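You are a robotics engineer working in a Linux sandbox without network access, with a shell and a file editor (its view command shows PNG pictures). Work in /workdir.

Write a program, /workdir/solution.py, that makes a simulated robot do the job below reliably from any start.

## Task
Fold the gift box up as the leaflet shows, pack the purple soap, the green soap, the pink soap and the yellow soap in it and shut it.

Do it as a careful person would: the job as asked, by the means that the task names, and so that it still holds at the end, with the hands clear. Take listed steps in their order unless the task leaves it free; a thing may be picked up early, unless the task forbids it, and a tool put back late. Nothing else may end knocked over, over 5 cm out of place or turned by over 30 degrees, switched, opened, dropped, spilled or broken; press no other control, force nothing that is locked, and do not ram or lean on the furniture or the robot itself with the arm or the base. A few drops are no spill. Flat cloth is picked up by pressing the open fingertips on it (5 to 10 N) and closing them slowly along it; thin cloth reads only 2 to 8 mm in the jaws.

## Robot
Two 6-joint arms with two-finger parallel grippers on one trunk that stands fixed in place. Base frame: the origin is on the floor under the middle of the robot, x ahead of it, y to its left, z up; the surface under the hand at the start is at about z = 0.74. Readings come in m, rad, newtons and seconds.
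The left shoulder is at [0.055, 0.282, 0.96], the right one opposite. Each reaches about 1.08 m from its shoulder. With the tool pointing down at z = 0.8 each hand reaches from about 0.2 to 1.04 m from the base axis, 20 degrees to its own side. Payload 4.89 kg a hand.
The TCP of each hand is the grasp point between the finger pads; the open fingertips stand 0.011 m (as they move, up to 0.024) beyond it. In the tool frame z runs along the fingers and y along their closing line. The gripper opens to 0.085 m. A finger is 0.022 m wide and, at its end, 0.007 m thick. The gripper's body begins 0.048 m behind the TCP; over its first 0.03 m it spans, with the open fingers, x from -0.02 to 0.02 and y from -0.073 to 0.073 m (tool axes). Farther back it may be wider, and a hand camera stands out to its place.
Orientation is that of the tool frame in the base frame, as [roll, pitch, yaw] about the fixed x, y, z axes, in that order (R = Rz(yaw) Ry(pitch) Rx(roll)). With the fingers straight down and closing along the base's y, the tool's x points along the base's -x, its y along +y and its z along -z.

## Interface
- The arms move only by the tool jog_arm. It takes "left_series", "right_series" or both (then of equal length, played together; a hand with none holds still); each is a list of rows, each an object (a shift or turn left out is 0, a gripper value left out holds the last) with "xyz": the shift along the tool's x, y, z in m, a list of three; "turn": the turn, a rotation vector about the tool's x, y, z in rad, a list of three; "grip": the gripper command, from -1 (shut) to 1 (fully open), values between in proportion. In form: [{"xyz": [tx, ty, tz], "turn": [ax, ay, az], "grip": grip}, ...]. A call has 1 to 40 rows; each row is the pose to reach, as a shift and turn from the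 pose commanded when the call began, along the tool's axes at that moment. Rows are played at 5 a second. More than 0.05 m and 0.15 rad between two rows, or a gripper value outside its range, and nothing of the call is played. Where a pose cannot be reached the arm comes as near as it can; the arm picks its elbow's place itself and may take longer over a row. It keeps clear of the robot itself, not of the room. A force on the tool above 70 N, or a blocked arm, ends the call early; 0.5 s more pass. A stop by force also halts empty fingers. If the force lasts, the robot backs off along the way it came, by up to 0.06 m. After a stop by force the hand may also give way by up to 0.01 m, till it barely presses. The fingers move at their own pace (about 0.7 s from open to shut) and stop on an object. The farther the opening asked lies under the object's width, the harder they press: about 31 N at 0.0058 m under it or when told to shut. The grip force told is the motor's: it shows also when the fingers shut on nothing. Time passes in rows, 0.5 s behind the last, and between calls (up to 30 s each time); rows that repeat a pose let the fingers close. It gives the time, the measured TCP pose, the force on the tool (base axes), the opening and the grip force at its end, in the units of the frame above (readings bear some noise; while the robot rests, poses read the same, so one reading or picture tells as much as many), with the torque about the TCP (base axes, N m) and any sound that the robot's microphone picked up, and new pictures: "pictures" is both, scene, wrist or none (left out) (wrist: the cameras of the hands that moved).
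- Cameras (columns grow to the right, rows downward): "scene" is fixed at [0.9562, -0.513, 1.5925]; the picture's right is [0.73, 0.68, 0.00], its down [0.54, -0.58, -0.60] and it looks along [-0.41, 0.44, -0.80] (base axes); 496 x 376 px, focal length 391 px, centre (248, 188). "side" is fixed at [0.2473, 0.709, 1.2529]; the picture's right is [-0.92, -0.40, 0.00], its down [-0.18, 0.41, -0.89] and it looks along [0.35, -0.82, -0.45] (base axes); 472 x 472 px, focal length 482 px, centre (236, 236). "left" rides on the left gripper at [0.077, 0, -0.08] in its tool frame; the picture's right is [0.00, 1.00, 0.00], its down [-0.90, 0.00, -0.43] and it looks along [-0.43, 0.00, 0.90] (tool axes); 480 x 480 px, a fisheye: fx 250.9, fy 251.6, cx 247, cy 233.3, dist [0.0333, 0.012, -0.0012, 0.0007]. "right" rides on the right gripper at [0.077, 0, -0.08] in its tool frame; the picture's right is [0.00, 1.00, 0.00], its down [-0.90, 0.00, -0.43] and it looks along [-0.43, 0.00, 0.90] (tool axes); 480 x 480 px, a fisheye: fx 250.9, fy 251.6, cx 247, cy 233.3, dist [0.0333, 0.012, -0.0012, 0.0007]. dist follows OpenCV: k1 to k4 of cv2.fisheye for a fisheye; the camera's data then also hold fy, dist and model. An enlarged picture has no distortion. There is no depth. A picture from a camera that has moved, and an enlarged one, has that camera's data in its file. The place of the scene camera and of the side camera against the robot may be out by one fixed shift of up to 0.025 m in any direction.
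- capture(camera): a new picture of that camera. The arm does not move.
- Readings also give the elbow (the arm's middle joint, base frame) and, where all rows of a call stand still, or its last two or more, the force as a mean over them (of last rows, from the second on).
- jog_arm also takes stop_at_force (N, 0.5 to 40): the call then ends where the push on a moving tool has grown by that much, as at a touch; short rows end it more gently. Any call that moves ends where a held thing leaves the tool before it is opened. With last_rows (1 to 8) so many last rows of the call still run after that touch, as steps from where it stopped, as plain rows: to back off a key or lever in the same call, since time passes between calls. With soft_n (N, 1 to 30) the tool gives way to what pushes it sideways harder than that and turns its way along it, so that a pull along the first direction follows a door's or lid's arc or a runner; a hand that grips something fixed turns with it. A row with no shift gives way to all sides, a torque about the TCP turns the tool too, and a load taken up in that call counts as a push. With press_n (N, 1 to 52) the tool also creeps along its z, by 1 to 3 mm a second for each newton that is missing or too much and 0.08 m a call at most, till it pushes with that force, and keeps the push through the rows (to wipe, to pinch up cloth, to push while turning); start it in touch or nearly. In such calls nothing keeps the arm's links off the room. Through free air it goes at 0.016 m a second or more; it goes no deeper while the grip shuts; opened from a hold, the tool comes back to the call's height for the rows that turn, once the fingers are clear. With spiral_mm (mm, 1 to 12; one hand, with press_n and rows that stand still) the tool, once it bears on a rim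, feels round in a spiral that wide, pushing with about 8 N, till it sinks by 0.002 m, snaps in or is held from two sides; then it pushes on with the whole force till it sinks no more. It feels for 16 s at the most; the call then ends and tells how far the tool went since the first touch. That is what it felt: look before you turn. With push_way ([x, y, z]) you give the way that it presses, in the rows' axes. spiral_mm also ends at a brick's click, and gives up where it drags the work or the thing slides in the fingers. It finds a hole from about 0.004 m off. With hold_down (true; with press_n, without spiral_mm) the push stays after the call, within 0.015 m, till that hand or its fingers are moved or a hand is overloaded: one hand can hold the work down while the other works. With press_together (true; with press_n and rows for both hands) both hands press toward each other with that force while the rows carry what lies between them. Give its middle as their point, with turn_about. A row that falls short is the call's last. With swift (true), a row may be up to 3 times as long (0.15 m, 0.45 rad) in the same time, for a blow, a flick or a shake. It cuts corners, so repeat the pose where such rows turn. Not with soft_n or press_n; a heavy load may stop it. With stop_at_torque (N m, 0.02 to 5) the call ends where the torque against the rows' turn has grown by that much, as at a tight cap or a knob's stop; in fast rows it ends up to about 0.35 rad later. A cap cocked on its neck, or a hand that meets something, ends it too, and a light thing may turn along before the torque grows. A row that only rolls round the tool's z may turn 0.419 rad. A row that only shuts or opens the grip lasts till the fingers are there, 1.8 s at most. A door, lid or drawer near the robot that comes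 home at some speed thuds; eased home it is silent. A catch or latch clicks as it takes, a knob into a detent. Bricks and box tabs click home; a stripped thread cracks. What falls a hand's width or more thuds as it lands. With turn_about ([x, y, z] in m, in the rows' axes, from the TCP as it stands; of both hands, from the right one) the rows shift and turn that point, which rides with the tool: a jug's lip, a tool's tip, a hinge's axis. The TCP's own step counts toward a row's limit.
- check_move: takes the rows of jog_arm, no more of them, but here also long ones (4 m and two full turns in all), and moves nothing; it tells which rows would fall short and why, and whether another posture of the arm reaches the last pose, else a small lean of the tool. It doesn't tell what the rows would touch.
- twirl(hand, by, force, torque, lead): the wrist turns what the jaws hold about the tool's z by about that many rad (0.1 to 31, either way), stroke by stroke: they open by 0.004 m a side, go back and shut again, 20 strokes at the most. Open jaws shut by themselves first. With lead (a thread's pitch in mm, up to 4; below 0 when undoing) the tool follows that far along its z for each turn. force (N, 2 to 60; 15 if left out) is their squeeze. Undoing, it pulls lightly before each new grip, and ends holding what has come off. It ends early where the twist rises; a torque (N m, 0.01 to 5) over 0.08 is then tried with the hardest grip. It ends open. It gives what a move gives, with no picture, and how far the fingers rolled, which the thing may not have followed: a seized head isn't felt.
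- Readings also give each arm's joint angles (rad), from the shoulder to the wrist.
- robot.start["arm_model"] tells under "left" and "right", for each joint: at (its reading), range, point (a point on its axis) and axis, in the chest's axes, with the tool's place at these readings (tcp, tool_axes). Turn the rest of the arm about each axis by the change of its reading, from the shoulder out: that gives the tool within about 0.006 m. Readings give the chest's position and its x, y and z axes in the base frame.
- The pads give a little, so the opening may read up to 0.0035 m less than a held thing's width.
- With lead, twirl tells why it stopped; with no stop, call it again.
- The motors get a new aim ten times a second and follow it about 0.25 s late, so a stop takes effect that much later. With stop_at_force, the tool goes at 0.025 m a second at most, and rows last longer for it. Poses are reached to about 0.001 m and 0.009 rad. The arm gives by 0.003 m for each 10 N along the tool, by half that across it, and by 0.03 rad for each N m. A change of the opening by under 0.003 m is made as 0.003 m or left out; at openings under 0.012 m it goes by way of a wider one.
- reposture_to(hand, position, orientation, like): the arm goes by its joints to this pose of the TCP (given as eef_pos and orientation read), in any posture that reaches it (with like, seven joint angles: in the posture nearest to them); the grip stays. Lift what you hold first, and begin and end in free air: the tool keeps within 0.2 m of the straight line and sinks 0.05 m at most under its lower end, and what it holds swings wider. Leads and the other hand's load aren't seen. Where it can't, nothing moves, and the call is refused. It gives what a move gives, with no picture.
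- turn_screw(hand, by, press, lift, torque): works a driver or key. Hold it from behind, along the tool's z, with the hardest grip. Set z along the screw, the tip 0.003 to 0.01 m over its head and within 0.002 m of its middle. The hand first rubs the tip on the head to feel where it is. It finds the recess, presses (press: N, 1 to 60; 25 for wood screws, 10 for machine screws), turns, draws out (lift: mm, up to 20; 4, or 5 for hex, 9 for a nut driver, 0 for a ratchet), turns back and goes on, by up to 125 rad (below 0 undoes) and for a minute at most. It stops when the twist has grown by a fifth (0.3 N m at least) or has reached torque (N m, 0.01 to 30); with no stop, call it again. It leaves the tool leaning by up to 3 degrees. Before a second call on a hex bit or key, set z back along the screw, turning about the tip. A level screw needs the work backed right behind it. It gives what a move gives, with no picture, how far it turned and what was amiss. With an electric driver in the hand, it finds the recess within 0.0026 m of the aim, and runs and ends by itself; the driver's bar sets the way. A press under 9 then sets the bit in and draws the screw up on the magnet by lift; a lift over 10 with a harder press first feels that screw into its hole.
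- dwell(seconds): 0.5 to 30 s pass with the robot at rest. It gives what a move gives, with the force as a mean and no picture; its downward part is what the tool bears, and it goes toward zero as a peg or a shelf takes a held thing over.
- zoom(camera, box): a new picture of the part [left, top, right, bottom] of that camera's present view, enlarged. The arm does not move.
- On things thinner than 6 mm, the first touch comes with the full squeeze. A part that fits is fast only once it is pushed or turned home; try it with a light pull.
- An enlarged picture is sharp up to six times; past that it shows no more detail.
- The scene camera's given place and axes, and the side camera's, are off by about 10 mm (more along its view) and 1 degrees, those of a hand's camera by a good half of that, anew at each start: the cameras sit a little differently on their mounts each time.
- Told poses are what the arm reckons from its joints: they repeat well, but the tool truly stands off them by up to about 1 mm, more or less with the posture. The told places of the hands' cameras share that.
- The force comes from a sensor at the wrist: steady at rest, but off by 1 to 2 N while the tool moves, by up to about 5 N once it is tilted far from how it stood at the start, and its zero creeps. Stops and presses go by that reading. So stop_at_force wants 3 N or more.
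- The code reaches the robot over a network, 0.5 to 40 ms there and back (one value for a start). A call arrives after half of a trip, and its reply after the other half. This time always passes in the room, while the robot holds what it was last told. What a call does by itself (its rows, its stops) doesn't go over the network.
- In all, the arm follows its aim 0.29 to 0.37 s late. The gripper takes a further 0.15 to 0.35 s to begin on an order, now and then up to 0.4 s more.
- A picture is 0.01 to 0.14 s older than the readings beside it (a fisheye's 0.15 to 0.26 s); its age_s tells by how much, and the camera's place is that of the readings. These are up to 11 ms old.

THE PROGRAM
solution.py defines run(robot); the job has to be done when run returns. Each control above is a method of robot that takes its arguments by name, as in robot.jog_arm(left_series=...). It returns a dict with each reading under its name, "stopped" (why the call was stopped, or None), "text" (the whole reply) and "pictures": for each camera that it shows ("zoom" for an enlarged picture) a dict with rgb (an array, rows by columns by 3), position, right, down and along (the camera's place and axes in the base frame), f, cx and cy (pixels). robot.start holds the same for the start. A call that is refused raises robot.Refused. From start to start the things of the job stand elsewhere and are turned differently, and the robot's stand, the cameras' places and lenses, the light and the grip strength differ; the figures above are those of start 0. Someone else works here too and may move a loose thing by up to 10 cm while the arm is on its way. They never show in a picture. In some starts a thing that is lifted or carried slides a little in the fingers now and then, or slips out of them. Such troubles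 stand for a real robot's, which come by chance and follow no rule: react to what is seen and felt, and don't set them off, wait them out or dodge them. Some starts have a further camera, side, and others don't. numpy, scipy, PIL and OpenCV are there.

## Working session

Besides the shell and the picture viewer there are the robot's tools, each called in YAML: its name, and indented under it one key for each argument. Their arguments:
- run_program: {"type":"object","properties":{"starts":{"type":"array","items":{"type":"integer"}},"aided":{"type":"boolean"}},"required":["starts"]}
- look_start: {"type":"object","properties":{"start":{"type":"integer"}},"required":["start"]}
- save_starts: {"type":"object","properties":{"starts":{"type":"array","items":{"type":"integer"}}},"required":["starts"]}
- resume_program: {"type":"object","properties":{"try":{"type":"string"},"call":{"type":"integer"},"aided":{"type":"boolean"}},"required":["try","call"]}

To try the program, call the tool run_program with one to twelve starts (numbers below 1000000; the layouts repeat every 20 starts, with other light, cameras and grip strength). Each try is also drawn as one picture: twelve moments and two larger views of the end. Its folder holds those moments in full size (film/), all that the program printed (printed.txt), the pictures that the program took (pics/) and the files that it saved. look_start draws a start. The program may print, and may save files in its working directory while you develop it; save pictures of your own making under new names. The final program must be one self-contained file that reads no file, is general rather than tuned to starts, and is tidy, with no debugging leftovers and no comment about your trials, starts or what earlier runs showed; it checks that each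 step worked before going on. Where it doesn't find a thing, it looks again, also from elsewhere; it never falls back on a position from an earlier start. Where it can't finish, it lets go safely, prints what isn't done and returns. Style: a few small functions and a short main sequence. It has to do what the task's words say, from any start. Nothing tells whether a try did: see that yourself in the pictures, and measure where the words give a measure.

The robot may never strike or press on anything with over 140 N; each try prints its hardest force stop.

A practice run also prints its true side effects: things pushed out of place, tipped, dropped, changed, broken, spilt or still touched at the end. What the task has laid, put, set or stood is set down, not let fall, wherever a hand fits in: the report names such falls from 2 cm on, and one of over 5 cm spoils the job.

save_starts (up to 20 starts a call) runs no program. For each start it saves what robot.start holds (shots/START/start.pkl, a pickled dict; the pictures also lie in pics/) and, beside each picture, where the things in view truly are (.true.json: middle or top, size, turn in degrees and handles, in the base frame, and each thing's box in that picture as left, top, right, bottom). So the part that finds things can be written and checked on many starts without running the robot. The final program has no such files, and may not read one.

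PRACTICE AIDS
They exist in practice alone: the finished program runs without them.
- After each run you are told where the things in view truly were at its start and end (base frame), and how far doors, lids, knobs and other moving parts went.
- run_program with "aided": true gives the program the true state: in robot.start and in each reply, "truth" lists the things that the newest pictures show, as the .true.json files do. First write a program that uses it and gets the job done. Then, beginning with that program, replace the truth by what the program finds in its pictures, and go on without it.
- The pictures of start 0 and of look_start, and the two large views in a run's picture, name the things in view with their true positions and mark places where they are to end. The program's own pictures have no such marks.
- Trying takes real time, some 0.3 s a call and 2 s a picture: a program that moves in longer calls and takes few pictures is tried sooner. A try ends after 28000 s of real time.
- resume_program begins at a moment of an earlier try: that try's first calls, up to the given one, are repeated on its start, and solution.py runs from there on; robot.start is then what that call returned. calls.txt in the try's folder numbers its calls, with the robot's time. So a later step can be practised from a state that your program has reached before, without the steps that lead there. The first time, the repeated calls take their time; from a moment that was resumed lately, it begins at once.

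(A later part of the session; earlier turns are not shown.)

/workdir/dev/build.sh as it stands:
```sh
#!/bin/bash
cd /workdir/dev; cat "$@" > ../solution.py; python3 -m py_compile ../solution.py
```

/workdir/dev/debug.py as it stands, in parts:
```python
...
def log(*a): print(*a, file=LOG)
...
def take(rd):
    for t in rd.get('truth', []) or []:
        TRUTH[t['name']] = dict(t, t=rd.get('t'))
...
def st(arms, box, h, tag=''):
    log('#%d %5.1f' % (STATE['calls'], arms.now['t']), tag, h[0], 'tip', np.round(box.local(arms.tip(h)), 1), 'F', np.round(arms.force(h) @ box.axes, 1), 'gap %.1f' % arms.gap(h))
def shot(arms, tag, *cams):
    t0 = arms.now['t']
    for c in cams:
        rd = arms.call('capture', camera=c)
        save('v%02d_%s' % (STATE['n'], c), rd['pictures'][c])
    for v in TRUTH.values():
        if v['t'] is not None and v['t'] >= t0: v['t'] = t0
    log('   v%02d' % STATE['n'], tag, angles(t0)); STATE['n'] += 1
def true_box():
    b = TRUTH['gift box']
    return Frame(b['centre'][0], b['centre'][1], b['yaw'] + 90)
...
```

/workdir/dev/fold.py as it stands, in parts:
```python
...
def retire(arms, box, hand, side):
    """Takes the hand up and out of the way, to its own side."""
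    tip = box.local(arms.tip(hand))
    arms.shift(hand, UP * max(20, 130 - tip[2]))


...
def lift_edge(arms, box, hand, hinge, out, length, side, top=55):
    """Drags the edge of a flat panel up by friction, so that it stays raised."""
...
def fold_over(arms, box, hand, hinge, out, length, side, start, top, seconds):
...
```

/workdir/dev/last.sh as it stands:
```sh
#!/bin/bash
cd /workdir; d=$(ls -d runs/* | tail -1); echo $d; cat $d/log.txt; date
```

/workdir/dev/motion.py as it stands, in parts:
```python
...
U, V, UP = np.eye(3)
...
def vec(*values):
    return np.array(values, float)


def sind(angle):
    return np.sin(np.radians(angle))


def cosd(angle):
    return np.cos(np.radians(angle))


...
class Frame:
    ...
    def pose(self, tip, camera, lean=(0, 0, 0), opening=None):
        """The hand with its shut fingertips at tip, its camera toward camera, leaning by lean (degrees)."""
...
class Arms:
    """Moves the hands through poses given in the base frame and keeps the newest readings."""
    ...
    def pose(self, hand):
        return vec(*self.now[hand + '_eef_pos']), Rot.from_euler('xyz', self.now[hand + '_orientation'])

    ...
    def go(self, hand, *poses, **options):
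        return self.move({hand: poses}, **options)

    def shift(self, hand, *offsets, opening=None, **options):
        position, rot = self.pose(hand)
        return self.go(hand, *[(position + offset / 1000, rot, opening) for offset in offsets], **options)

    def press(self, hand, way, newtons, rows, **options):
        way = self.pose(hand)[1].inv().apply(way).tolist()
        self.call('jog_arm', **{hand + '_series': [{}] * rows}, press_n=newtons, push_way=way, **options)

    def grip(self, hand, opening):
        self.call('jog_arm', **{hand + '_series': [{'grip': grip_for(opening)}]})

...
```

```bash
/workdir/dev/last.sh
```

```text
runs/020_start14
   v00 begin LBE=-1 LFE=-1 LS=83 RS=82 | [0.632, -0.003, 0.741] -175.0 t0
#6 215.4 pinch l tip [ 86.  -34.8  24.8] F [-0.3  0.6  1.8] gap 2.1
   v01 pinched LBE=-1? LFE=-1? LS=82 RS=90 | [0.632, -0.003, 0.741] -175.0 t0
#9 220.9 ear r tip [57.4 48.7 13.9] F [-0.4  0.4  0. ] gap 0.0
   v02 ear LBE=-1 LFE=-1? LS=82 RBE=159 RS=90 | [0.632, -0.003, 0.741] -175.0 t0
   v03 ear done LBE=-1 LFE=-1? LS=82? RBE=93 RS=82 | [0.632, -0.003, 0.741] -175.0 t0
#18 236.7 pinch l tip [-85.7 -34.8  24.7] F [-0.4 -0.2  1.4] gap 2.1
   v04 pinched LBE=-1 LFE=-1 LS=90 RBE=93 RS=82 | [0.632, -0.002, 0.741] -175.0 t0
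#21 242.8 ear r tip [-57.4  47.3  13.5] F [0.2 0.4 0.3] gap 0.0
   v05 ear LBE=158 LFE=-1 LS=90 RBE=93 RS=82 | [0.632, -0.002, 0.741] -175.0 t0
   v06 ear done LBE=93 LFE=-1 LS=83 RBE=93 RS=82? | [0.632, -0.002, 0.741] -175.0 t0
#31 259.4 pinch r tip [-86.5  34.8  24.9] F [-0.8 -1.1  1.8] gap 2.1
   v07 pinched LBE=93 LFE=-1 LS=90 RBE=93 RS=82 | [0.632, -0.002, 0.741] -175.0 t0
#34 264.9 ear l tip [-58.5 -47.2  14. ] F [ 0.3 -1.3 -0.4] gap 0.0
   v08 ear LBE=93 LFE=160 LS=90 RBE=93 RS=82 | [0.632, -0.002, 0.741] -175.0 t0
   v09 ear done LBE=93 LFE=94 LS=84 RBE=93 RS=82? | [0.632, -0.002, 0.741] -175.0 t0
#43 280.6 pinch r tip [86.  35.  25.1] F [ 0.1 -1.1  2.4] gap 2.1
   v10 pinched LBE=93 LFE=94 LS=83 RBE=93 RS=90 | [0.632, -0.002, 0.741] -175.0 t0
#46 286.7 ear l tip [ 57.9 -48.   13.8] F [-0.7 -0.9  0.2] gap 0.0
   v11 ear LBE=93 LFE=94 LS=83 RBE=93 RFE=159 RS=90 | [0.632, -0.002, 0.741] -175.0 t0
   v12 ear done LBE=93 LFE=94 LS=83? RBE=93 RFE=93 RS=82 | [0.632, -0.002, 0.741] -175.0 t0
#57 307.6 hold r tip [-0.6 25.3  7.4] F [ 5.6 -0.7 24.8] gap 0.0
   v13 ears LBE=93 LFE=94 LS=83 RBE=93 RFE=93 RS=82 | [0.632, -0.002, 0.741] -175.0 t0
#62 312.5 edge l tip [ -10.6 -191.7    3.3] F [ 2.6 -8.   2. ] gap 0.0
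#63 314.2 chain (5, 27) l tip [ -10.6 -182.5   36.1] F [ 0.7 -5.4  1. ] gap 0.0
   v14 chain FW=5 IW=14 LBE=93 LFE=94 LS=83 RBE=93 RFE=93 RS=82 WT=14 | [0.633, -0.002, 0.741] -175.0 t0
#65 316.2 chain (20, 42) l tip [ -10.2 -158.    68.3] F [ 0.3  0.3 -0.5] gap 0.0
   v15 chain IW=-2 LBE=93 LFE=94 LS=83 RBE=93 RFE=93 RS=82 WT=5 | [0.633, -0.003, 0.741] -175.0 t0
#67 318.3 chain (35, 55) l tip [ -10.8 -127.3   87.4] F [ 0.7 -0.6 -0.1] gap 0.0
   v16 chain IW=-2 LBE=93 LFE=94 LS=83 RBE=93 RFE=93 RS=82 WT=5 | [0.633, -0.002, 0.741] -175.0 t0
#69 319.8 over l tip [ -10.5 -111.8   74.1] F [-0.1 -0.7  0.4] gap 0.0
   v17 over IW=-2 LBE=93 LFE=94 LS=83 RBE=93 RFE=93 RS=82 WT=5 | [0.633, -0.002, 0.741] -175.0 t0
#71 322.5 over l tip [-10.9 -85.   66.9] F [-0.  -0.4  0.1] gap 0.0
   v18 over IW=-2 LBE=93 LFE=94 LS=83 RBE=93 RFE=93 RS=82 WT=5 | [0.633, -0.002, 0.741] -175.0 t0
#73 324.2 over l tip [-11.3 -64.6  58.8] F [-0.7 -0.  -0.1] gap 0.0
   v19 over IW=-2 LBE=93 LFE=94 LS=83 RBE=93 RFE=93 RS=82 WT=5 | [0.633, -0.002, 0.741] -175.0 t0
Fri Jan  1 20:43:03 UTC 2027
```

```bash
cd /workdir; sed -n 85,92p runs/020_start14/calls.txt; cat > dev/e10.py <<'EOF'

def run(robot):
    arms = Arms(robot); take(robot.start)
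    front, back = 'left', 'right'
    shot(arms, 'begin', front); box = true_box()
    hand = front
    hinge = vec(0, -134, 0)
    lift_edge(arms, box, hand, hinge, -V, 52, U, 60)
    shot(arms, 'lifted', hand); box = true_box()
    fold_over(arms, box, hand, hinge, -V, 52, U, 20, 120, 1)
    shot(arms, 'rest', hand); box = true_box()
    def holding(wall, inner, r, opening):
        top = 52.1 * vec(0, -cosd(wall), sind(wall)) + 4.8 * vec(0, -cosd((wall + inner) / 2), sind((wall + inner) / 2))
        return box.pose(vec(0, -79.5, 0.8) + top + r * vec(0, -cosd(inner), sind(inner)), U, V * (inner - 90), opening)
    arms.go(hand, holding(0, 65, 90, 45), holding(0, 65, 27, 45)); st(arms, box, hand, 'around')
    shot(arms, 'around', back)
    arms.grip(hand, 0); st(arms, box, hand, 'pinch')
    for wall, inner in ((20, 80), (45, 100), (70, 115)):
        arms.go(hand, *[holding(wall - 20 * k, inner - 15 * k, 27, 0) for k in (0.7, 0.35, 0)], step=10, stop_at_force=20)
        st(arms, box, hand, 'raise %d' % wall); shot(arms, 'raise', back)
    arms.grip(hand, 45)
    arms.go(hand, holding(60, 105, 75, 45), box.pose(vec(0, -170, 125), U, opening=0))
    shot(arms, 'let go', hand, back); box = true_box()
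    arms.go(hand, box.pose(vec(0, -170, 62), U, opening=0))
    for v, z in ((-115, 62), (-90, 63), (-75, 62), (-63, 57)):
        arms.go(hand, box.pose(vec(0, v, z), U, opening=0), step=10, stop_at_force=15)
        st(arms, box, hand, 'over'); shot(arms, 'over', back)
    arms.grip(hand, 36); st(arms, box, hand, 'open'); shot(arms, 'open', back)
    for z in (45, 25):
        arms.go(hand, box.pose(vec(0, -64, z), U), step=6, stop_at_force=15)
        st(arms, box, hand, 'down'); shot(arms, 'down', back)
EOF
dev/build.sh motion.py debug.py fold.py e10.py
```

```text
85 302.4 s jog_arm
86 304.4 s jog_arm
87 305.7 s jog_arm
88 307.6 s jog_arm
89 307.6 s capture
90 307.7 s capture
91 309.0 s jog_arm
92 310.6 s jog_arm
```

resume_program:
  try: "020_start14"
  call: 88
  aided: true

```text
start 14: the program ran to its end; ended at 354 s after 40 calls; force stops 0; side effects: gift box is still touched; gift box inner is still touched; picture: runs/021_start14/film.png
truly, at the start (base frame, m): gift box middle [0.63, -0.003, 0.741], turned -175.0 degrees; soap middle [0.632, 0.318, 0.75], turned -167.0 degrees; gift box inside top [0.63, -0.004, 0.742], turned -175.0 degrees; soap middle [0.743, 0.394, 0.75], turned -17.0 degrees; soap middle [0.758, -0.332, 0.75], turned 34.0 degrees; soap middle [0.61, -0.435, 0.75], turned -143.0 degrees; gift box inner wall middle [0.616, 0.158, 0.741], turned to -0.0 degrees (shut 90.0, open 0.0); gift box lid flap middle [0.656, -0.308, 0.741], turned to 0.0 degrees (shut 90.0, open 0.0); gift box wall top middle [0.618, 0.131, 0.741], turned to -0.0 degrees (shut 90.0, open 0.0); gift box front wall middle [0.621, 0.102, 0.741], turned to -0.0 degrees (shut 90.0, open 0.0); gift box right front ear middle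 [0.509, 0.094, 0.741], turned to -0.0 degrees (shut 90.0, open 0.0); gift box lid middle [0.648, -0.21, 0.741], turned to 0.0 degrees (shut 90.0, open 0.0); gift box right lid wing middle [0.545, -0.222, 0.741], turned to 0.0 degrees (shut 90.0, open 0.0); gift box left front ear middle [0.732, 0.113, 0.741], turned to -0.0 degrees (shut 90.0, open 0.0); gift box left lid wing middle [0.75, -0.205, 0.741], turned to 0.0 degrees (shut 90.0, open 0.0); gift box back wall middle [0.639, -0.108, 0.741], turned to -0.0 degrees (shut 90.0, open 0.0)
truly, at the end (base frame, m): gift box middle [0.634, -0.003, 0.741], turned -175.0 degrees; soap middle [0.632, 0.318, 0.75], turned -167.0 degrees; gift box inside top [0.634, -0.004, 0.742], turned -175.0 degrees; soap middle [0.743, 0.394, 0.75], turned -17.0 degrees; soap middle [0.758, -0.332, 0.75], turned 34.0 degrees; soap middle [0.61, -0.435, 0.75], turned -143.0 degrees; gift box inner wall middle [0.628, 0.066, 0.796], turned to 98.6 degrees (shut 90.0, open 0.0); gift box wall top middle [0.626, 0.091, 0.794], turned to 6.6 degrees (shut 90.0, open 0.0); gift box front wall middle [0.626, 0.083, 0.766], turned to 74.5 degrees (shut 90.0, open 0.0); gift box right back ear middle [0.58, -0.083, 0.769], turned to 93.2 degrees (shut 90.0, open 0.0); gift box left back ear middle [0.701, -0.073, 0.769], turned to 92.8 degrees (shut 90.0, open 0.0); gift box back wall middle [0.643, -0.108, 0.741], turned to 0.0 degrees (shut 90.0, open 0.0); gift box left front ear middle [0.686, 0.08, 0.769], turned to 89.0 degrees (shut 90.0, open 0.0); gift box right front ear middle [0.568, 0.069, 0.769], turned to 89.7 degrees (shut 90.0, open 0.0); gift box right side middle [0.546, -0.01, 0.767], turned to 84.7 degrees (shut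 90.0, open 0.0); gift box left side middle [0.722, 0.005, 0.767], turned to 84.7 degrees (shut 90.0, open 0.0)
truly, parts that move: gift box inner wall turns from 90 (shut) to 0 (open) degrees: -0 at the start, -0 to 108.8 on the way, 98.6 at the end; gift box lid flap turns from 90 (shut) to 0 (open) degrees: 0 at the start, 0 to 0 on the way, 0 at the end; gift box wall top turns from 90 (shut) to 0 (open) degrees: -0 at the start, -0.8 to 14 on the way, 6.6 at the end; gift box front wall turns from 90 (shut) to 0 (open) degrees: -0 at the start, -0 to 80 on the way, 74.5 at the end; gift box right front ear turns from 90 (shut) to 0 (open) degrees: -0 at the start, -0.4 to 159.2 on the way, 89.7 at the end; gift box lid turns from 90 (shut) to 0 (open) degrees: 0 at the start, 0 to 0 on the way, 0 at the end; gift box right lid wing turns from 90 (shut) to 0 (open) degrees: 0 at the start, 0 to 0.1 on the way, 0.1 at the end; gift box left front ear turns from 90 (shut) to 0 (open) degrees: -0 at the start, -1 to 159.9 on the way, 89 at the end
```

```bash
/workdir/dev/last.sh | sed 's/LBE=9. LFE=9. //; s/RBE=9. RFE=9. //'
```

```text
runs/021_start14
   v00 begin LS=83 RS=82 | [0.632, -0.002, 0.741] -175.0 t0
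#4 312.6 edge l tip [ -10.6 -191.2    3.6] F [ 1.3 -8.3  1.8] gap 0.0
#5 316.0 arc l tip [ -10.9 -163.    49.2] F [-0.6 -3.5  3. ] gap 0.0
   v01 lifted IW=20 LS=83 RS=82 WT=-1 | [0.633, -0.003, 0.741] -175.0 t0
#8 321.4 over l tip [  -9.9 -128.2   30.9] F [-0.2 -2.1  0.7] gap 0.0
   v02 over FW=4 IW=108 LS=83 RS=82 WT=12 | [0.633, -0.003, 0.741] -175.0 t0
#10 323.0 held l tip [  -9.9 -128.3   30.9] F [ 0.  -2.1  0.9] gap 0.0
   v03 rest FW=1 IW=58 LS=83 RS=82 WT=1 | [0.633, -0.003, 0.741] -175.0 t0
#13 328.0 around l tip [  -0.6 -147.4   28. ] F [-0.5 -0.2  1.4] gap 44.8
   v04 around FW=1 IW=58 LS=83 RS=82 WT=1 | [0.633, -0.003, 0.741] -175.0 t0
#15 330.0 pinch l tip [  -0.3 -147.8   27.9] F [ 1.2 -2.3  1.8] gap 2.1
#16 331.8 raise 20 l tip [  -0.3 -136.9   49.1] F [ 0.3 -3.8 -0.2] gap 2.1
   v05 raise FW=22 IW=57 LS=83 RS=82 WT=2 | [0.634, -0.003, 0.741] -175.0 t0
#18 334.1 raise 45 l tip [  -0.2 -113.    69.7] F [-1.4 -4.8  1.2] gap 2.1
   v06 raise FW=47 IW=51 LS=83 RS=82 WT=2 | [0.634, -0.003, 0.741] -175.0 t0
#20 336.1 raise 70 l tip [ -0.1 -85.5  79.8] F [-0.7 -3.5  0.6] gap 2.1
   v07 raise FW=72 IW=42 LS=83 RS=82 | [0.634, -0.003, 0.741] -175.0 t0
   v08 let go FW=34 IW=58 LS=83 RS=82 WT=1 | [0.634, -0.003, 0.741] -175.0 t0
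#27 344.9 over l tip [  -0.5 -114.7   61.6] F [ 0.4 -1.   1.2] gap 0.0
   v09 over FW=42 IW=78 LS=83 RS=82 WT=4 | [0.634, -0.003, 0.741] -175.0 t0
#29 346.8 over l tip [  0.5 -90.1  63.7] F [-0.  -1.2  0.2] gap 0.0
   v10 over FW=60 IW=85 LS=83 RS=82 WT=5 | [0.634, -0.003, 0.741] -175.0 t0
#31 348.2 over l tip [ -0.  -75.1  61.7] F [-0.4 -1.4  0.5] gap 0.0
   v11 over FW=71 IW=89 LS=83 RS=82 WT=6 | [0.634, -0.003, 0.741] -175.0 t0
#33 349.4 over l tip [ -1.  -63.2  57.8] F [-0.2 -1.5  2. ] gap 0.0
   v12 over FW=80 IW=93 LS=83 RS=83 WT=7 | [0.634, -0.003, 0.741] -175.0 t0
#35 351.0 open l tip [  0.3 -62.6  57. ] F [-0.3 -0.8  1. ] gap 35.9
   v13 open FW=79 IW=94 LS=83 RS=83 WT=7 | [0.634, -0.003, 0.741] -175.0 t0
#37 352.4 down l tip [ -0.6 -63.1  55.5] F [-0.9 -1.   2.3] gap 35.9
   v14 down FW=77 IW=96 LS=84 RS=84 WT=8 | [0.634, -0.003, 0.741] -175.0 t0
#39 353.7 down l tip [ -1.1 -63.1  55. ] F [-0.8 -1.4  2.9] gap 35.9
   v15 down FW=74 IW=99 LBE=93 LFE=89 LS=85 RS=85 WT=7 | [0.634, -0.003, 0.741] -175.0 t0
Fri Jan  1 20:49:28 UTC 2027
```

```bash
cd /workdir
sed -n 119,126p runs/021_start14/calls.txt; cat > dev/e11.py <<'EOF'

def run(robot):
    arms = Arms(robot); take(robot.start)
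    front, back = 'left', 'right'
    shot(arms, 'begin', back); box = true_box()
    hand = front
    def at(v, z, tilt, opening):
        p, rot, _ = box.pose(vec(0, v, z), U, -V * tilt)
        drop = (54.8 - np.sqrt(55**2 - (opening / 2 - 5)**2)) * 13 / 14.6
        return p + rot.apply([0, 0, drop / 1000]), rot, opening
    for v, z, tilt, opening in ((-73, 59, 0, 48), (-74, 49, 25, 48), (-69, 47, 25, 28), (-67, 38, 10, 28), (-67, 25, 0, 28), (-73, 25, 0, 16), (-77, 25, 0, 7)):
        stop = arms.go(hand, at(v, z, tilt, opening), at(v, z, tilt, opening), at(v, z, tilt, opening), step=6, stop_at_force=25)
        st(arms, box, hand, 'at %s %s' % ((v, z, tilt, opening), stop is not None)); shot(arms, '', back)
    arms.grip(hand, 0); st(arms, box, hand, 'shut'); shot(arms, '', back)
    arms.shift(hand, -UP * 8, step=2, stop_at_force=35); st(arms, box, hand, 'down'); shot(arms, '', back)
    arms.grip(hand, 12); st(arms, box, hand, 'open'); shot(arms, '', back)
EOF
dev/build.sh motion.py debug.py fold.py e11.py
```

```text
119 348.2 s jog_arm
120 348.2 s capture
121 349.4 s jog_arm
122 349.5 s capture
123 351.0 s jog_arm
124 351.0 s capture
125 352.4 s jog_arm
126 352.4 s capture
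```

resume_program:
  try: "021_start14"
  call: 121
  aided: true

```text
start 14: the program ran to its end; ended at 373 s after 21 calls; force stops 0; side effects: gift box is still touched; gift box inner is still touched; picture: runs/022_start14/film.png
truly, at the start (base frame, m): gift box middle [0.63, -0.003, 0.741], turned -175.0 degrees; soap middle [0.632, 0.318, 0.75], turned -167.0 degrees; gift box inside top [0.63, -0.004, 0.742], turned -175.0 degrees; soap middle [0.743, 0.394, 0.75], turned -17.0 degrees; soap middle [0.758, -0.332, 0.75], turned 34.0 degrees; soap middle [0.61, -0.435, 0.75], turned -143.0 degrees; gift box inner wall middle [0.616, 0.158, 0.741], turned to -0.0 degrees (shut 90.0, open 0.0); gift box lid flap middle [0.656, -0.308, 0.741], turned to 0.0 degrees (shut 90.0, open 0.0); gift box wall top middle [0.618, 0.131, 0.741], turned to -0.0 degrees (shut 90.0, open 0.0); gift box front wall middle [0.621, 0.102, 0.741], turned to -0.0 degrees (shut 90.0, open 0.0); gift box right front ear middle [0.509, 0.094, 0.741], turned to -0.0 degrees (shut 90.0, open 0.0); gift box lid middle [0.648, -0.21, 0.741], turned to 0.0 degrees (shut 90.0, open 0.0); gift box right lid wing middle [0.545, -0.222, 0.741], turned to 0.0 degrees (shut 90.0, open 0.0); gift box left front ear middle [0.732, 0.113, 0.741], turned to -0.0 degrees (shut 90.0, open 0.0); gift box left lid wing middle [0.75, -0.205, 0.741], turned to 0.0 degrees (shut 90.0, open 0.0); gift box back wall middle [0.639, -0.108, 0.741], turned to -0.0 degrees (shut 90.0, open 0.0)
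truly, at the end (base frame, m): gift box middle [0.634, -0.003, 0.741], turned -175.0 degrees; soap middle [0.632, 0.318, 0.75], turned -167.0 degrees; gift box inside top [0.634, -0.004, 0.742], turned -175.0 degrees; soap middle [0.743, 0.394, 0.75], turned -17.0 degrees; soap middle [0.758, -0.332, 0.75], turned 34.0 degrees; soap middle [0.61, -0.435, 0.75], turned -143.0 degrees; gift box wall top middle [0.627, 0.074, 0.795], turned to 49.6 degrees (shut 90.0, open 0.0); gift box inner wall middle [0.628, 0.07, 0.771], turned to 124.9 degrees (shut 90.0, open 0.0); gift box front wall middle [0.627, 0.076, 0.767], turned to 90.3 degrees (shut 90.0, open 0.0); gift box right front ear middle [0.57, 0.069, 0.768], turned to 89.8 degrees (shut 90.0, open 0.0); gift box left front ear middle [0.685, 0.079, 0.768], turned to 89.8 degrees (shut 90.0, open 0.0); gift box right back ear middle [0.582, -0.084, 0.768], turned to 93.2 degrees (shut 90.0, open 0.0); gift box left back ear middle [0.699, -0.074, 0.768], turned to 92.8 degrees (shut 90.0, open 0.0); gift box back wall middle [0.643, -0.109, 0.741], turned to 0.0 degrees (shut 90.0, open 0.0); gift box right side middle [0.548, -0.011, 0.767], turned to 88.1 degrees (shut 90.0, open 0.0); gift box left side middle [0.721, 0.004, 0.767], turned to 88.1 degrees (shut 90.0, open 0.0)
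truly, parts that move: gift box inner wall turns from 90 (shut) to 0 (open) degrees: -0 at the start, -0 to 126.1 on the way, 124.9 at the end; gift box lid flap turns from 90 (shut) to 0 (open) degrees: 0 at the start, 0 to 0 on the way, 0 at the end; gift box wall top turns from 90 (shut) to 0 (open) degrees: -0 at the start, -0.8 to 54 on the way, 49.6 at the end; gift box front wall turns from 90 (shut) to 0 (open) degrees: -0 at the start, -0 to 90.5 on the way, 90.3 at the end; gift box right front ear turns from 90 (shut) to 0 (open) degrees: -0 at the start, -0 to 96.3 on the way, 89.8 at the end; gift box lid turns from 90 (shut) to 0 (open) degrees: 0 at the start, 0 to 0 on the way, 0 at the end; gift box right lid wing turns from 90 (shut) to 0 (open) degrees: 0 at the start, 0 to 0 on the way, 0 at the end; gift box left front ear turns from 90 (shut) to 0 (open) degrees: -0 at the start, -0 to 98.5 on the way, 89.8 at the end
```

```bash
/workdir/dev/last.sh | sed 's/LBE=9. //; s/RBE=9. //'
```

```text
runs/022_start14
   v00 begin FW=80 IW=93 LFE=94 LS=83 RFE=96 RS=83 WT=7 | [0.634, -0.003, 0.741] -175.0 t0
#2 351.0 at (-73, 59, 0, 48) False l tip [  0.5 -71.9  55.9] F [0.8 0.9 1.9] gap 48.8
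   v01  FW=74 IW=96 LFE=94 LS=83 RFE=94 RS=83 WT=7 | [0.634, -0.003, 0.741] -175.0 t0
#4 353.8 at (-74, 49, 25, 48) False l tip [ -0.2 -72.6  46. ] F [1.6 0.2 3.9] gap 48.8
   v02  FW=70 IW=98 LFE=94 LS=83 RFE=89 RS=84 WT=7 | [0.634, -0.003, 0.741] -175.0 t0
#6 355.2 at (-69, 47, 25, 28) False l tip [ -0.3 -69.4  45.8] F [-1.4 -1.2  3.8] gap 28.3
   v03  FW=87 IW=99 LFE=98 LS=86 RFE=92 RS=84 WT=5 | [0.634, -0.003, 0.741] -175.0 t0
#8 356.7 at (-67, 38, 10, 28) False l tip [  0.1 -66.2  37.8] F [ 1.1 -0.6  1.7] gap 28.3
   v04  FW=90 IW=113 LFE=92 LS=85 RFE=90 RS=85 WT=9 | [0.634, -0.003, 0.741] -175.0 t0
#10 358.4 at (-67, 25, 0, 28) False l tip [ -1.1 -67.   26.5] F [-2.   0.5  5.2] gap 28.3
   v05  FW=90 IW=118 LFE=90 LS=86 RFE=90 RS=86 WT=22 | [0.634, -0.003, 0.741] -175.0 t0
#12 360.6 at (-73, 25, 0, 16) False l tip [ -0.  -76.1  24.1] F [-1.8 -7.5  4.5] gap 8.7
   v06  FW=90 IW=125 LFE=90 LS=88 RFE=90 RS=88 WT=47 | [0.634, -0.003, 0.741] -175.0 t0
#14 362.0 at (-77, 25, 0, 7) False l tip [  1.1 -77.   22.6] F [-0.  -7.1 -0.2] gap 7.6
   v07  FW=90 IW=126 LFE=90 LS=88 RFE=90 RS=88 WT=51 | [0.634, -0.003, 0.741] -175.0 t0
#16 367.7 shut l tip [  1.  -76.8  22.6] F [-0.5 -6.5 -0.4] gap 6.8
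   v08  FW=90 IW=125 LFE=90 LS=88 RFE=90 RS=88 WT=53 | [0.634, -0.003, 0.741] -175.0 t0
#18 369.4 down l tip [  0.2 -77.1  18.4] F [-0.  -8.5  8.5] gap 6.5
   v09  FW=90 IW=125 LFE=90 LS=88 RFE=90 RS=88 WT=54 | [0.634, -0.003, 0.741] -175.0 t0
#20 372.7 open l tip [  0.5 -77.5  18.8] F [-0.1  1.1 -0.5] gap 12.0
   v10  FW=90 IW=125 LFE=90 LS=88 RFE=90 RS=88 WT=50 | [0.634, -0.003, 0.741] -175.0 t0
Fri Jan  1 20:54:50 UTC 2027
```

```bash
cd /workdir; cat >> dev/fold.py <<'EOF'


def open_at(box, point, camera, lean, opening):
    """The hand with the middle between its fingertips at point; opened fingers are shorter."""
    position, rot, _ = box.pose(point, camera, lean)
    shorter = 0.89 * (54.8 - np.sqrt(55 ** 2 - (opening / 2 - 5) ** 2))
    return position + rot.apply([0, 0, shorter / 1000]), rot, opening
EOF
cat > dev/e10.py <<'EOF'

def run(robot):
    arms = Arms(robot); take(robot.start)
    front, back = 'left', 'right'
    shot(arms, 'begin', front); box = true_box()
    hand = front
    hinge = vec(0, -135, 0)
    lift_edge(arms, box, hand, hinge, -V, 51, U, 60)
    fold_over(arms, box, hand, hinge, -V, 51, U, 20, 95, 1)
    shot(arms, 'rest', hand); box = true_box()
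    def holding(wall, inner, r, opening):
        top = 52.1 * vec(0, -cosd(wall), sind(wall))
        return open_at(box, vec(0, -79.5, 0.8) + top + r * vec(0, -cosd(inner), sind(inner)), U, V * (inner - 90), opening)
    arms.go(hand, holding(0, 50, 90, 30), holding(0, 50, 35, 30)); st(arms, box, hand, 'around')
    arms.grip(hand, 0); st(arms, box, hand, 'pinch')
    shot(arms, 'pinch', back)
    arms.go(hand, *[holding(90 * k, 50 + 40 * k, 35, 0) for k in np.linspace(0.1, 1, 10)], step=10, stop_at_force=20)
    st(arms, box, hand, 'raised'); shot(arms, 'raised', back)
    arms.grip(hand, 14)
    arms.go(hand, holding(90, 90, 0, 14), step=10, stop_at_force=15)
    arms.grip(hand, 0); st(arms, box, hand, 'deep'); shot(arms, 'deep', back)
    for ks in ((0.17, 0.33, 0.5), (0.67, 0.83, 1)):
        arms.go(hand, *[holding(90 - 45 * k, 90 + 30 * k, 0, 0) for k in ks], step=6, stop_at_force=25)
        st(arms, box, hand, 'break'); shot(arms, 'break', back)
    arms.grip(hand, 30)
    arms.go(hand, holding(45, 115, 70, 30), box.pose(vec(0, -170, 125), U, opening=0))
    shot(arms, 'let go', hand, back); box = true_box()
    arms.go(hand, box.pose(vec(0, -170, 60), U, opening=0))
    for v, z in ((-90, 62), (-60, 58)):
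        arms.go(hand, box.pose(vec(0, v, z), U, opening=0), step=10, stop_at_force=15)
        st(arms, box, hand, 'over'); shot(arms, 'over', back)
    for v, z, tilt, opening in ((-76, 59, 0, 54), (-76, 47, 25, 54), (-69, 46, 25, 28), (-67, 38, 10, 28), (-67, 25, 0, 28), (-75, 25, 0, 12), (-77, 25, 0, 0)):
        p = open_at(box, vec(0, v, z), U, -V * tilt, opening)
        stop = arms.go(hand, p, p, p, step=6, stop_at_force=25)
        st(arms, box, hand, 'at %s %s' % ((v, z, tilt, opening), stop is not None)); shot(arms, '', back)
    arms.grip(hand, 20); st(arms, box, hand, 'open'); shot(arms, '', back)
EOF
dev/build.sh motion.py debug.py fold.py e10.py
```

```text
(no output)
```

resume_program:
  try: "020_start14"
  call: 88
  aided: true

```text
start 14: the program ran to its end; ended at 375 s after 49 calls; force stops 0; side effects: gift box is still touched; picture: runs/023_start14/film.png
truly, at the start (base frame, m): gift box middle [0.63, -0.003, 0.741], turned -175.0 degrees; soap middle [0.632, 0.318, 0.75], turned -167.0 degrees; gift box inside top [0.63, -0.004, 0.742], turned -175.0 degrees; soap middle [0.743, 0.394, 0.75], turned -17.0 degrees; soap middle [0.758, -0.332, 0.75], turned 34.0 degrees; soap middle [0.61, -0.435, 0.75], turned -143.0 degrees; gift box inner wall middle [0.616, 0.158, 0.741], turned to -0.0 degrees (shut 90.0, open 0.0); gift box lid flap middle [0.656, -0.308, 0.741], turned to 0.0 degrees (shut 90.0, open 0.0); gift box wall top middle [0.618, 0.131, 0.741], turned to -0.0 degrees (shut 90.0, open 0.0); gift box front wall middle [0.621, 0.102, 0.741], turned to -0.0 degrees (shut 90.0, open 0.0); gift box right front ear middle [0.509, 0.094, 0.741], turned to -0.0 degrees (shut 90.0, open 0.0);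 gift box lid middle [0.648, -0.21, 0.741], turned to 0.0 degrees (shut 90.0, open 0.0); gift box right lid wing middle [0.545, -0.222, 0.741], turned to 0.0 degrees (shut 90.0, open 0.0); gift box left front ear middle [0.732, 0.113, 0.741], turned to -0.0 degrees (shut 90.0, open 0.0); gift box left lid wing middle [0.75, -0.205, 0.741], turned to 0.0 degrees (shut 90.0, open 0.0); gift box back wall middle [0.639, -0.108, 0.741], turned to -0.0 degrees (shut 90.0, open 0.0)
truly, at the end (base frame, m): gift box middle [0.634, -0.002, 0.741], turned -175.0 degrees; soap middle [0.632, 0.318, 0.75], turned -167.0 degrees; gift box inside top [0.634, -0.004, 0.742], turned -175.0 degrees; soap middle [0.743, 0.394, 0.75], turned -17.0 degrees; soap middle [0.758, -0.332, 0.75], turned 34.0 degrees; soap middle [0.61, -0.435, 0.75], turned -143.0 degrees; gift box wall top middle [0.627, 0.078, 0.793], turned to 102.3 degrees (shut 90.0, open 0.0); gift box inner wall middle [0.628, 0.066, 0.768], turned to 60.2 degrees (shut 90.0, open 0.0); gift box front wall middle [0.627, 0.079, 0.767], turned to 86.3 degrees (shut 90.0, open 0.0); gift box back wall middle [0.643, -0.108, 0.741], turned to 0.0 degrees (shut 90.0, open 0.0); gift box left back ear middle [0.712, -0.072, 0.776], turned to 92.8 degrees (shut 90.0, open 0.0); gift box right back ear middle [0.567, -0.084, 0.777], turned to 93.2 degrees (shut 90.0, open 0.0); gift box left front ear middle [0.718, 0.054, 0.768], turned to 161.0 degrees (shut 90.0, open 0.0); gift box right front ear middle [0.54, 0.039, 0.768], turned to 160.7 degrees (shut 90.0, open 0.0); gift box left side middle [0.731, 0.006, 0.764], turned to 63.6 degrees (shut 90.0, open 0.0); gift box right side middle [0.536, -0.011, 0.764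], turned to 62.7 degrees (shut 90.0, open 0.0)
truly, parts that move: gift box inner wall turns from 90 (shut) to 0 (open) degrees: -0 at the start, -0 to 80.3 on the way, 60.2 at the end; gift box lid flap turns from 90 (shut) to 0 (open) degrees: 0 at the start, 0 to 0 on the way, 0 at the end; gift box wall top turns from 90 (shut) to 0 (open) degrees: -0 at the start, -3.6 to 109.5 on the way, 102.3 at the end; gift box front wall turns from 90 (shut) to 0 (open) degrees: -0 at the start, -0 to 119.6 on the way, 86.3 at the end; gift box right front ear turns from 90 (shut) to 0 (open) degrees: -0 at the start, -0 to 169.6 on the way, 160.7 at the end; gift box lid turns from 90 (shut) to 0 (open) degrees: 0 at the start, 0 to 0 on the way, 0 at the end; gift box right lid wing turns from 90 (shut) to 0 (open) degrees: 0 at the start, 0 to 0 on the way, 0 at the end; gift box left front ear turns from 90 (shut) to 0 (open) degrees: -0 at the start, -0 to 169.7 on the way, 161 at the end
```

```bash
/workdir/dev/last.sh | sed 's/LBE=9. //; s/RBE=9. //'
```

```text
runs/023_start14
   v00 begin LFE=94 LS=83 RFE=93 RS=82 | [0.632, -0.002, 0.741] -175.0 t0
#4 312.5 edge l tip [ -10.5 -191.5    3.5] F [ 1.  -7.9  1.6] gap 0.0
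#5 316.0 arc l tip [ -10.8 -163.4   48.6] F [ 0.6 -5.2  4.3] gap 0.0
#7 320.6 over l tip [  -9.8 -144.9   34.5] F [ 0.3 -2.2  1.4] gap 0.0
   v01 over FW=3 IW=80 LFE=94 LS=83 RFE=93 RS=82 WT=12 | [0.633, -0.003, 0.741] -175.0 t0
#9 322.1 held l tip [  -9.8 -145.    34.4] F [ 0.1 -1.9  1.3] gap 0.0
   v02 rest IW=42 LFE=94 LS=83 RFE=93 RS=82 WT=1 | [0.633, -0.003, 0.741] -175.0 t0
#12 327.6 around l tip [   0.2 -154.    27.7] F [0.  0.  2.2] gap 30.0
#13 329.0 pinch l tip [   0.1 -155.2   27.5] F [ 0.2 -3.4  1.8] gap 2.1
   v03 pinch FW=4 IW=44 LFE=94 LS=83 RFE=93 RS=82 WT=2 | [0.633, -0.003, 0.741] -175.0 t0
#15 334.6 raised l tip [ -0.2 -78.8  86.8] F [ 0.2 -3.4 -6.2] gap 2.1
   v04 raised FW=91 IW=2 LFE=98 LS=83 RFE=97 RS=82 WT=-3 | [0.633, -0.002, 0.741] -175.0 t0
#19 345.0 deep l tip [ -0.3 -79.   76.2] F [ 0.1 -2.4 10.5] gap 2.1
   v05 deep FW=92 IW=2 LFE=102 LS=83 RFE=100 RS=82 WT=-4 | [0.633, -0.002, 0.741] -175.0 t0
#21 346.5 break l tip [ -0.4 -81.3  65.3] F [-0.5 -1.  -2. ] gap 2.1
   v06 break FW=89 IW=6 LFE=94 LS=83 RFE=93 RS=82 WT=-2 | [0.634, -0.002, 0.741] -175.0 t0
#23 349.0 break l tip [  -0.3 -119.8   43.5] F [  0.3 -12.1  10.3] gap 2.1
   v07 break FW=38 IW=70 LFE=94 LS=83 RFE=93 RS=82 WT=13 | [0.634, -0.003, 0.741] -175.0 t0
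   v08 let go FW=51 IW=30 LFE=94 LS=83 RFE=93 RS=82 WT=1 | [0.634, -0.003, 0.741] -175.0 t0
#30 358.4 over l tip [  0.5 -89.9  61.8] F [-0.2 -1.4 -0.2] gap 0.0
   v09 over FW=85 IW=34 LFE=94 LS=83 RFE=93 RS=82 WT=2 | [0.634, -0.003, 0.741] -175.0 t0
#32 360.3 over l tip [  0.  -60.6  57.9] F [-0.2 -2.1  0.8] gap 0.0
   v10 over FW=109 IW=38 LFE=140 LS=72 RFE=139 RS=72 WT=4 | [0.634, -0.003, 0.741] -175.0 t0
#34 362.1 at (-76, 59, 0, 54) False l tip [ -0.  -75.2  56.2] F [-0.   1.   2.1] gap 54.0
   v11  FW=111 IW=44 LFE=143 LS=70 RFE=143 RS=70 WT=5 | [0.634, -0.003, 0.741] -175.0 t0
#36 364.0 at (-76, 47, 25, 54) False l tip [ -0.2 -74.8  43.5] F [-1.   0.3  3.1] gap 54.0
   v12  FW=110 IW=44 LFE=139 LS=70 RFE=139 RS=70 WT=5 | [0.634, -0.003, 0.741] -175.0 t0
#38 365.5 at (-69, 46, 25, 28) False l tip [ -0.8 -67.9  48.9] F [0.7 1.9 9.6] gap 28.9
   v13  FW=110 IW=51 LFE=144 LS=73 RFE=144 RS=72 WT=6 | [0.634, -0.003, 0.741] -175.0 t0
#40 367.0 at (-67, 38, 10, 28) True l tip [ -1.  -65.3  50.5] F [ 1.1 -1.2  4. ] gap 27.9
   v14  FW=113 IW=48 LFE=154 LS=74 RFE=154 RS=74 WT=8 | [0.634, -0.003, 0.741] -175.0 t0
#42 368.9 at (-67, 25, 0, 28) True l tip [ -1.5 -59.2  40.2] F [0.8 1.4 2. ] gap 28.3
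   v15  FW=120 IW=43 LFE=170 LS=63 RFE=170 RS=62 WT=60 | [0.634, -0.003, 0.741] -175.0 t0
#44 370.9 at (-75, 25, 0, 12) False l tip [ -1.7 -74.9  31.3] F [-1.9  1.6 15.8] gap 13.1
   v16  FW=90 IW=50 LFE=163 LS=63 RFE=163 RS=62 WT=110 | [0.634, -0.002, 0.741] -175.0 t0
#46 372.4 at (-77, 25, 0, 0) False l tip [ -1.7 -76.   31.2] F [-3.2  2.2 25.9] gap 12.7
   v17  FW=88 IW=53 LFE=162 LS=63 RFE=161 RS=62 WT=109 | [0.634, -0.002, 0.741] -175.0 t0
#48 374.6 open l tip [ -1.9 -76.   30.9] F [ 0.2 -0.5  0.4] gap 19.9
   v18  FW=86 IW=60 LFE=161 LS=64 RFE=161 RS=63 WT=102 | [0.634, -0.002, 0.741] -175.0 t0
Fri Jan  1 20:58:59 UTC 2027
```

```bash
cd /workdir
tail -3 runs/022_start14/calls.txt; cat > dev/e11.py <<'EOF'

def run(robot):
    arms = Arms(robot); take(robot.start)
    front, back = 'left', 'right'
    shot(arms, 'begin', back); box = true_box()
    arms.go(front, open_at(box, vec(35, -76.5, 25), U, U * 25, 12), step=8); st(arms, box, front, 'aside')
    retire(arms, box, back, V)
    def at(z): return box.pose(vec(-50, -77, z), V, -U * 5, 0)
    arms.go(back, at(110), at(66))
    shot(arms, 'above', back, 'scene', 'side')
    arms.go(back, at(45), step=3, stop_at_force=5); st(arms, box, back, 'touch')
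    for n in (10, 20, 30):
        arms.press(back, -UP, n, 6, hold_down=True); st(arms, box, back, 'press %d' % n); shot(arms, '', back)
    arms.grip(front, 0); st(arms, box, front, 'shut'); st(arms, box, back, 'shut'); shot(arms, '', back)
    log(arms.now['left_grasp_force'])
    arms.shift(back, UP * 40); shot(arms, 'top free', back)
    arms.grip(front, 30); shot(arms, 'open', back)
EOF
dev/build.sh motion.py debug.py fold.py e11.py
```

```text
140 369.5 s capture
141 372.7 s jog_arm
142 372.8 s capture
```

resume_program:
  try: "022_start14"
  call: 142
  aided: true

```text
start 14: the program ran to its end; ended at 390 s after 20 calls; force stops 0; side effects: gift box inner is still touched; picture: runs/024_start14/film.png
truly, at the start (base frame, m): gift box middle [0.63, -0.003, 0.741], turned -175.0 degrees; soap middle [0.632, 0.318, 0.75], turned -167.0 degrees; gift box inside top [0.63, -0.004, 0.742], turned -175.0 degrees; soap middle [0.743, 0.394, 0.75], turned -17.0 degrees; soap middle [0.758, -0.332, 0.75], turned 34.0 degrees; soap middle [0.61, -0.435, 0.75], turned -143.0 degrees; gift box inner wall middle [0.616, 0.158, 0.741], turned to -0.0 degrees (shut 90.0, open 0.0); gift box lid flap middle [0.656, -0.308, 0.741], turned to 0.0 degrees (shut 90.0, open 0.0); gift box wall top middle [0.618, 0.131, 0.741], turned to -0.0 degrees (shut 90.0, open 0.0); gift box front wall middle [0.621, 0.102, 0.741], turned to -0.0 degrees (shut 90.0, open 0.0); gift box right front ear middle [0.509, 0.094, 0.741], turned to -0.0 degrees (shut 90.0, open 0.0); gift box lid middle [0.648, -0.21, 0.741], turned to 0.0 degrees (shut 90.0, open 0.0); gift box right lid wing middle [0.545, -0.222, 0.741], turned to 0.0 degrees (shut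 90.0, open 0.0); gift box left front ear middle [0.732, 0.113, 0.741], turned to -0.0 degrees (shut 90.0, open 0.0); gift box left lid wing middle [0.75, -0.205, 0.741], turned to 0.0 degrees (shut 90.0, open 0.0); gift box back wall middle [0.639, -0.108, 0.741], turned to -0.0 degrees (shut 90.0, open 0.0)
truly, at the end (base frame, m): gift box middle [0.633, 0.002, 0.741], turned -175.0 degrees; soap middle [0.632, 0.318, 0.75], turned -167.0 degrees; gift box inside top [0.633, 0.0, 0.742], turned -175.0 degrees; soap middle [0.743, 0.394, 0.75], turned -17.0 degrees; soap middle [0.761, -0.334, 0.75], turned 35.0 degrees; soap middle [0.61, -0.435, 0.75], turned -143.0 degrees; gift box right front ear middle [0.569, 0.074, 0.768], turned to 89.5 degrees (shut 90.0, open 0.0); gift box inner wall middle [0.628, 0.065, 0.774], turned to 92.4 degrees (shut 90.0, open 0.0); gift box wall top middle [0.627, 0.08, 0.794], turned to 56.1 degrees (shut 90.0, open 0.0); gift box front wall middle [0.627, 0.082, 0.767], turned to 88.2 degrees (shut 90.0, open 0.0); gift box left front ear middle [0.684, 0.084, 0.768], turned to 89.5 degrees (shut 90.0, open 0.0); gift box right side middle [0.547, -0.006, 0.767], turned to 88.1 degrees (shut 90.0, open 0.0); gift box left side middle [0.72, 0.009, 0.767], turned to 88.1 degrees (shut 90.0, open 0.0); gift box right back ear middle [0.581, -0.079, 0.768], turned to 93.0 degrees (shut 90.0, open 0.0); gift box left back ear middle [0.699, -0.069, 0.768], turned to 92.7 degrees (shut 90.0, open 0.0); gift box back wall middle [0.642, -0.104, 0.741], turned to -0.0 degrees (shut 90.0, open 0.0)
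truly, parts that move: gift box inner wall turns from 90 (shut) to 0 (open) degrees: -0 at the start, -0 to 126.1 on the way, 92.4 at the end; gift box lid flap turns from 90 (shut) to 0 (open) degrees: 0 at the start, 0 to 0 on the way, 0 at the end; gift box wall top turns from 90 (shut) to 0 (open) degrees: -0 at the start, -0 to 81.7 on the way, 56.1 at the end; gift box front wall turns from 90 (shut) to 0 (open) degrees: -0 at the start, -0 to 90.5 on the way, 88.2 at the end; gift box right front ear turns from 90 (shut) to 0 (open) degrees: -0 at the start, -0 to 96.3 on the way, 89.5 at the end; gift box lid turns from 90 (shut) to 0 (open) degrees: 0 at the start, 0 to 0 on the way, 0 at the end; gift box right lid wing turns from 90 (shut) to 0 (open) degrees: 0 at the start, 0 to 0 on the way, 0 at the end; gift box left front ear turns from 90 (shut) to 0 (open) degrees: -0 at the start, -0 to 98.5 on the way, 89.5 at the end
```

```bash
/workdir/dev/last.sh | sed 's/LBE=9. //; s/RBE=9. //'
```

```text
runs/024_start14
   v00 begin FW=90 IW=125 LFE=90 LS=88 RFE=90 RS=88 WT=50 | [0.634, -0.003, 0.741] -175.0 t0
#2 374.7 aside l tip [ 35.2 -74.4  23.3] F [-1.4 -0.7  1.6] gap 12.3
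   v01 above FW=90 IW=124 LFE=90 LS=88 RFE=90 RS=88 WT=45 | [0.634, -0.004, 0.741] -175.0 t0
#8 379.9 touch r tip [-50.2 -77.8  57.7] F [-0.1 -0.2  1. ] gap 0.0
#9 381.8 press 10 r tip [-50.1 -77.8  56.8] F [1.8 0.7 9.7] gap 0.0
   v02  FW=90 IW=121 LFE=90 LS=88 RFE=90 RS=88 WT=49 | [0.634, -0.004, 0.741] -175.0 t0
#11 383.7 press 20 r tip [-50.4 -77.1  54.7] F [ 4.4  3.  18.2] gap 0.0
   v03  FW=89 IW=89 LFE=90 LS=89 RFE=90 RS=89 WT=82 | [0.634, -0.004, 0.741] -175.0 t0
#13 385.6 press 30 r tip [-50.4 -77.1  54.5] F [ 8.   4.1 31.6] gap 0.0
   v04  FW=89 IW=89 LFE=90 LS=89 RFE=90 RS=89 WT=82 | [0.634, -0.004, 0.741] -175.0 t0
#15 387.0 shut l tip [ 35.1 -74.9  22.7] F [-0.1 -4.4  0.6] gap 6.5
#15 387.0 shut r tip [-50.5 -76.5  55. ] F [ 7.   5.7 30.7] gap 0.0
   v05  FW=90 IW=106 LFE=90 LS=89 RFE=90 RS=89 WT=74 | [0.635, -0.005, 0.741] -174.0 t0
43.7
   v06 top free FW=90 IW=106 LFE=90 LS=89 RFE=90 RS=89 WT=74 | [0.635, -0.007, 0.741] -175.0 t0
   v07 open FW=88 IW=92 LFE=90 LS=88 RFE=90 RS=88 WT=56 | [0.633, 0.002, 0.741] -175.0 t0
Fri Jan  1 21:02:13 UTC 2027
```

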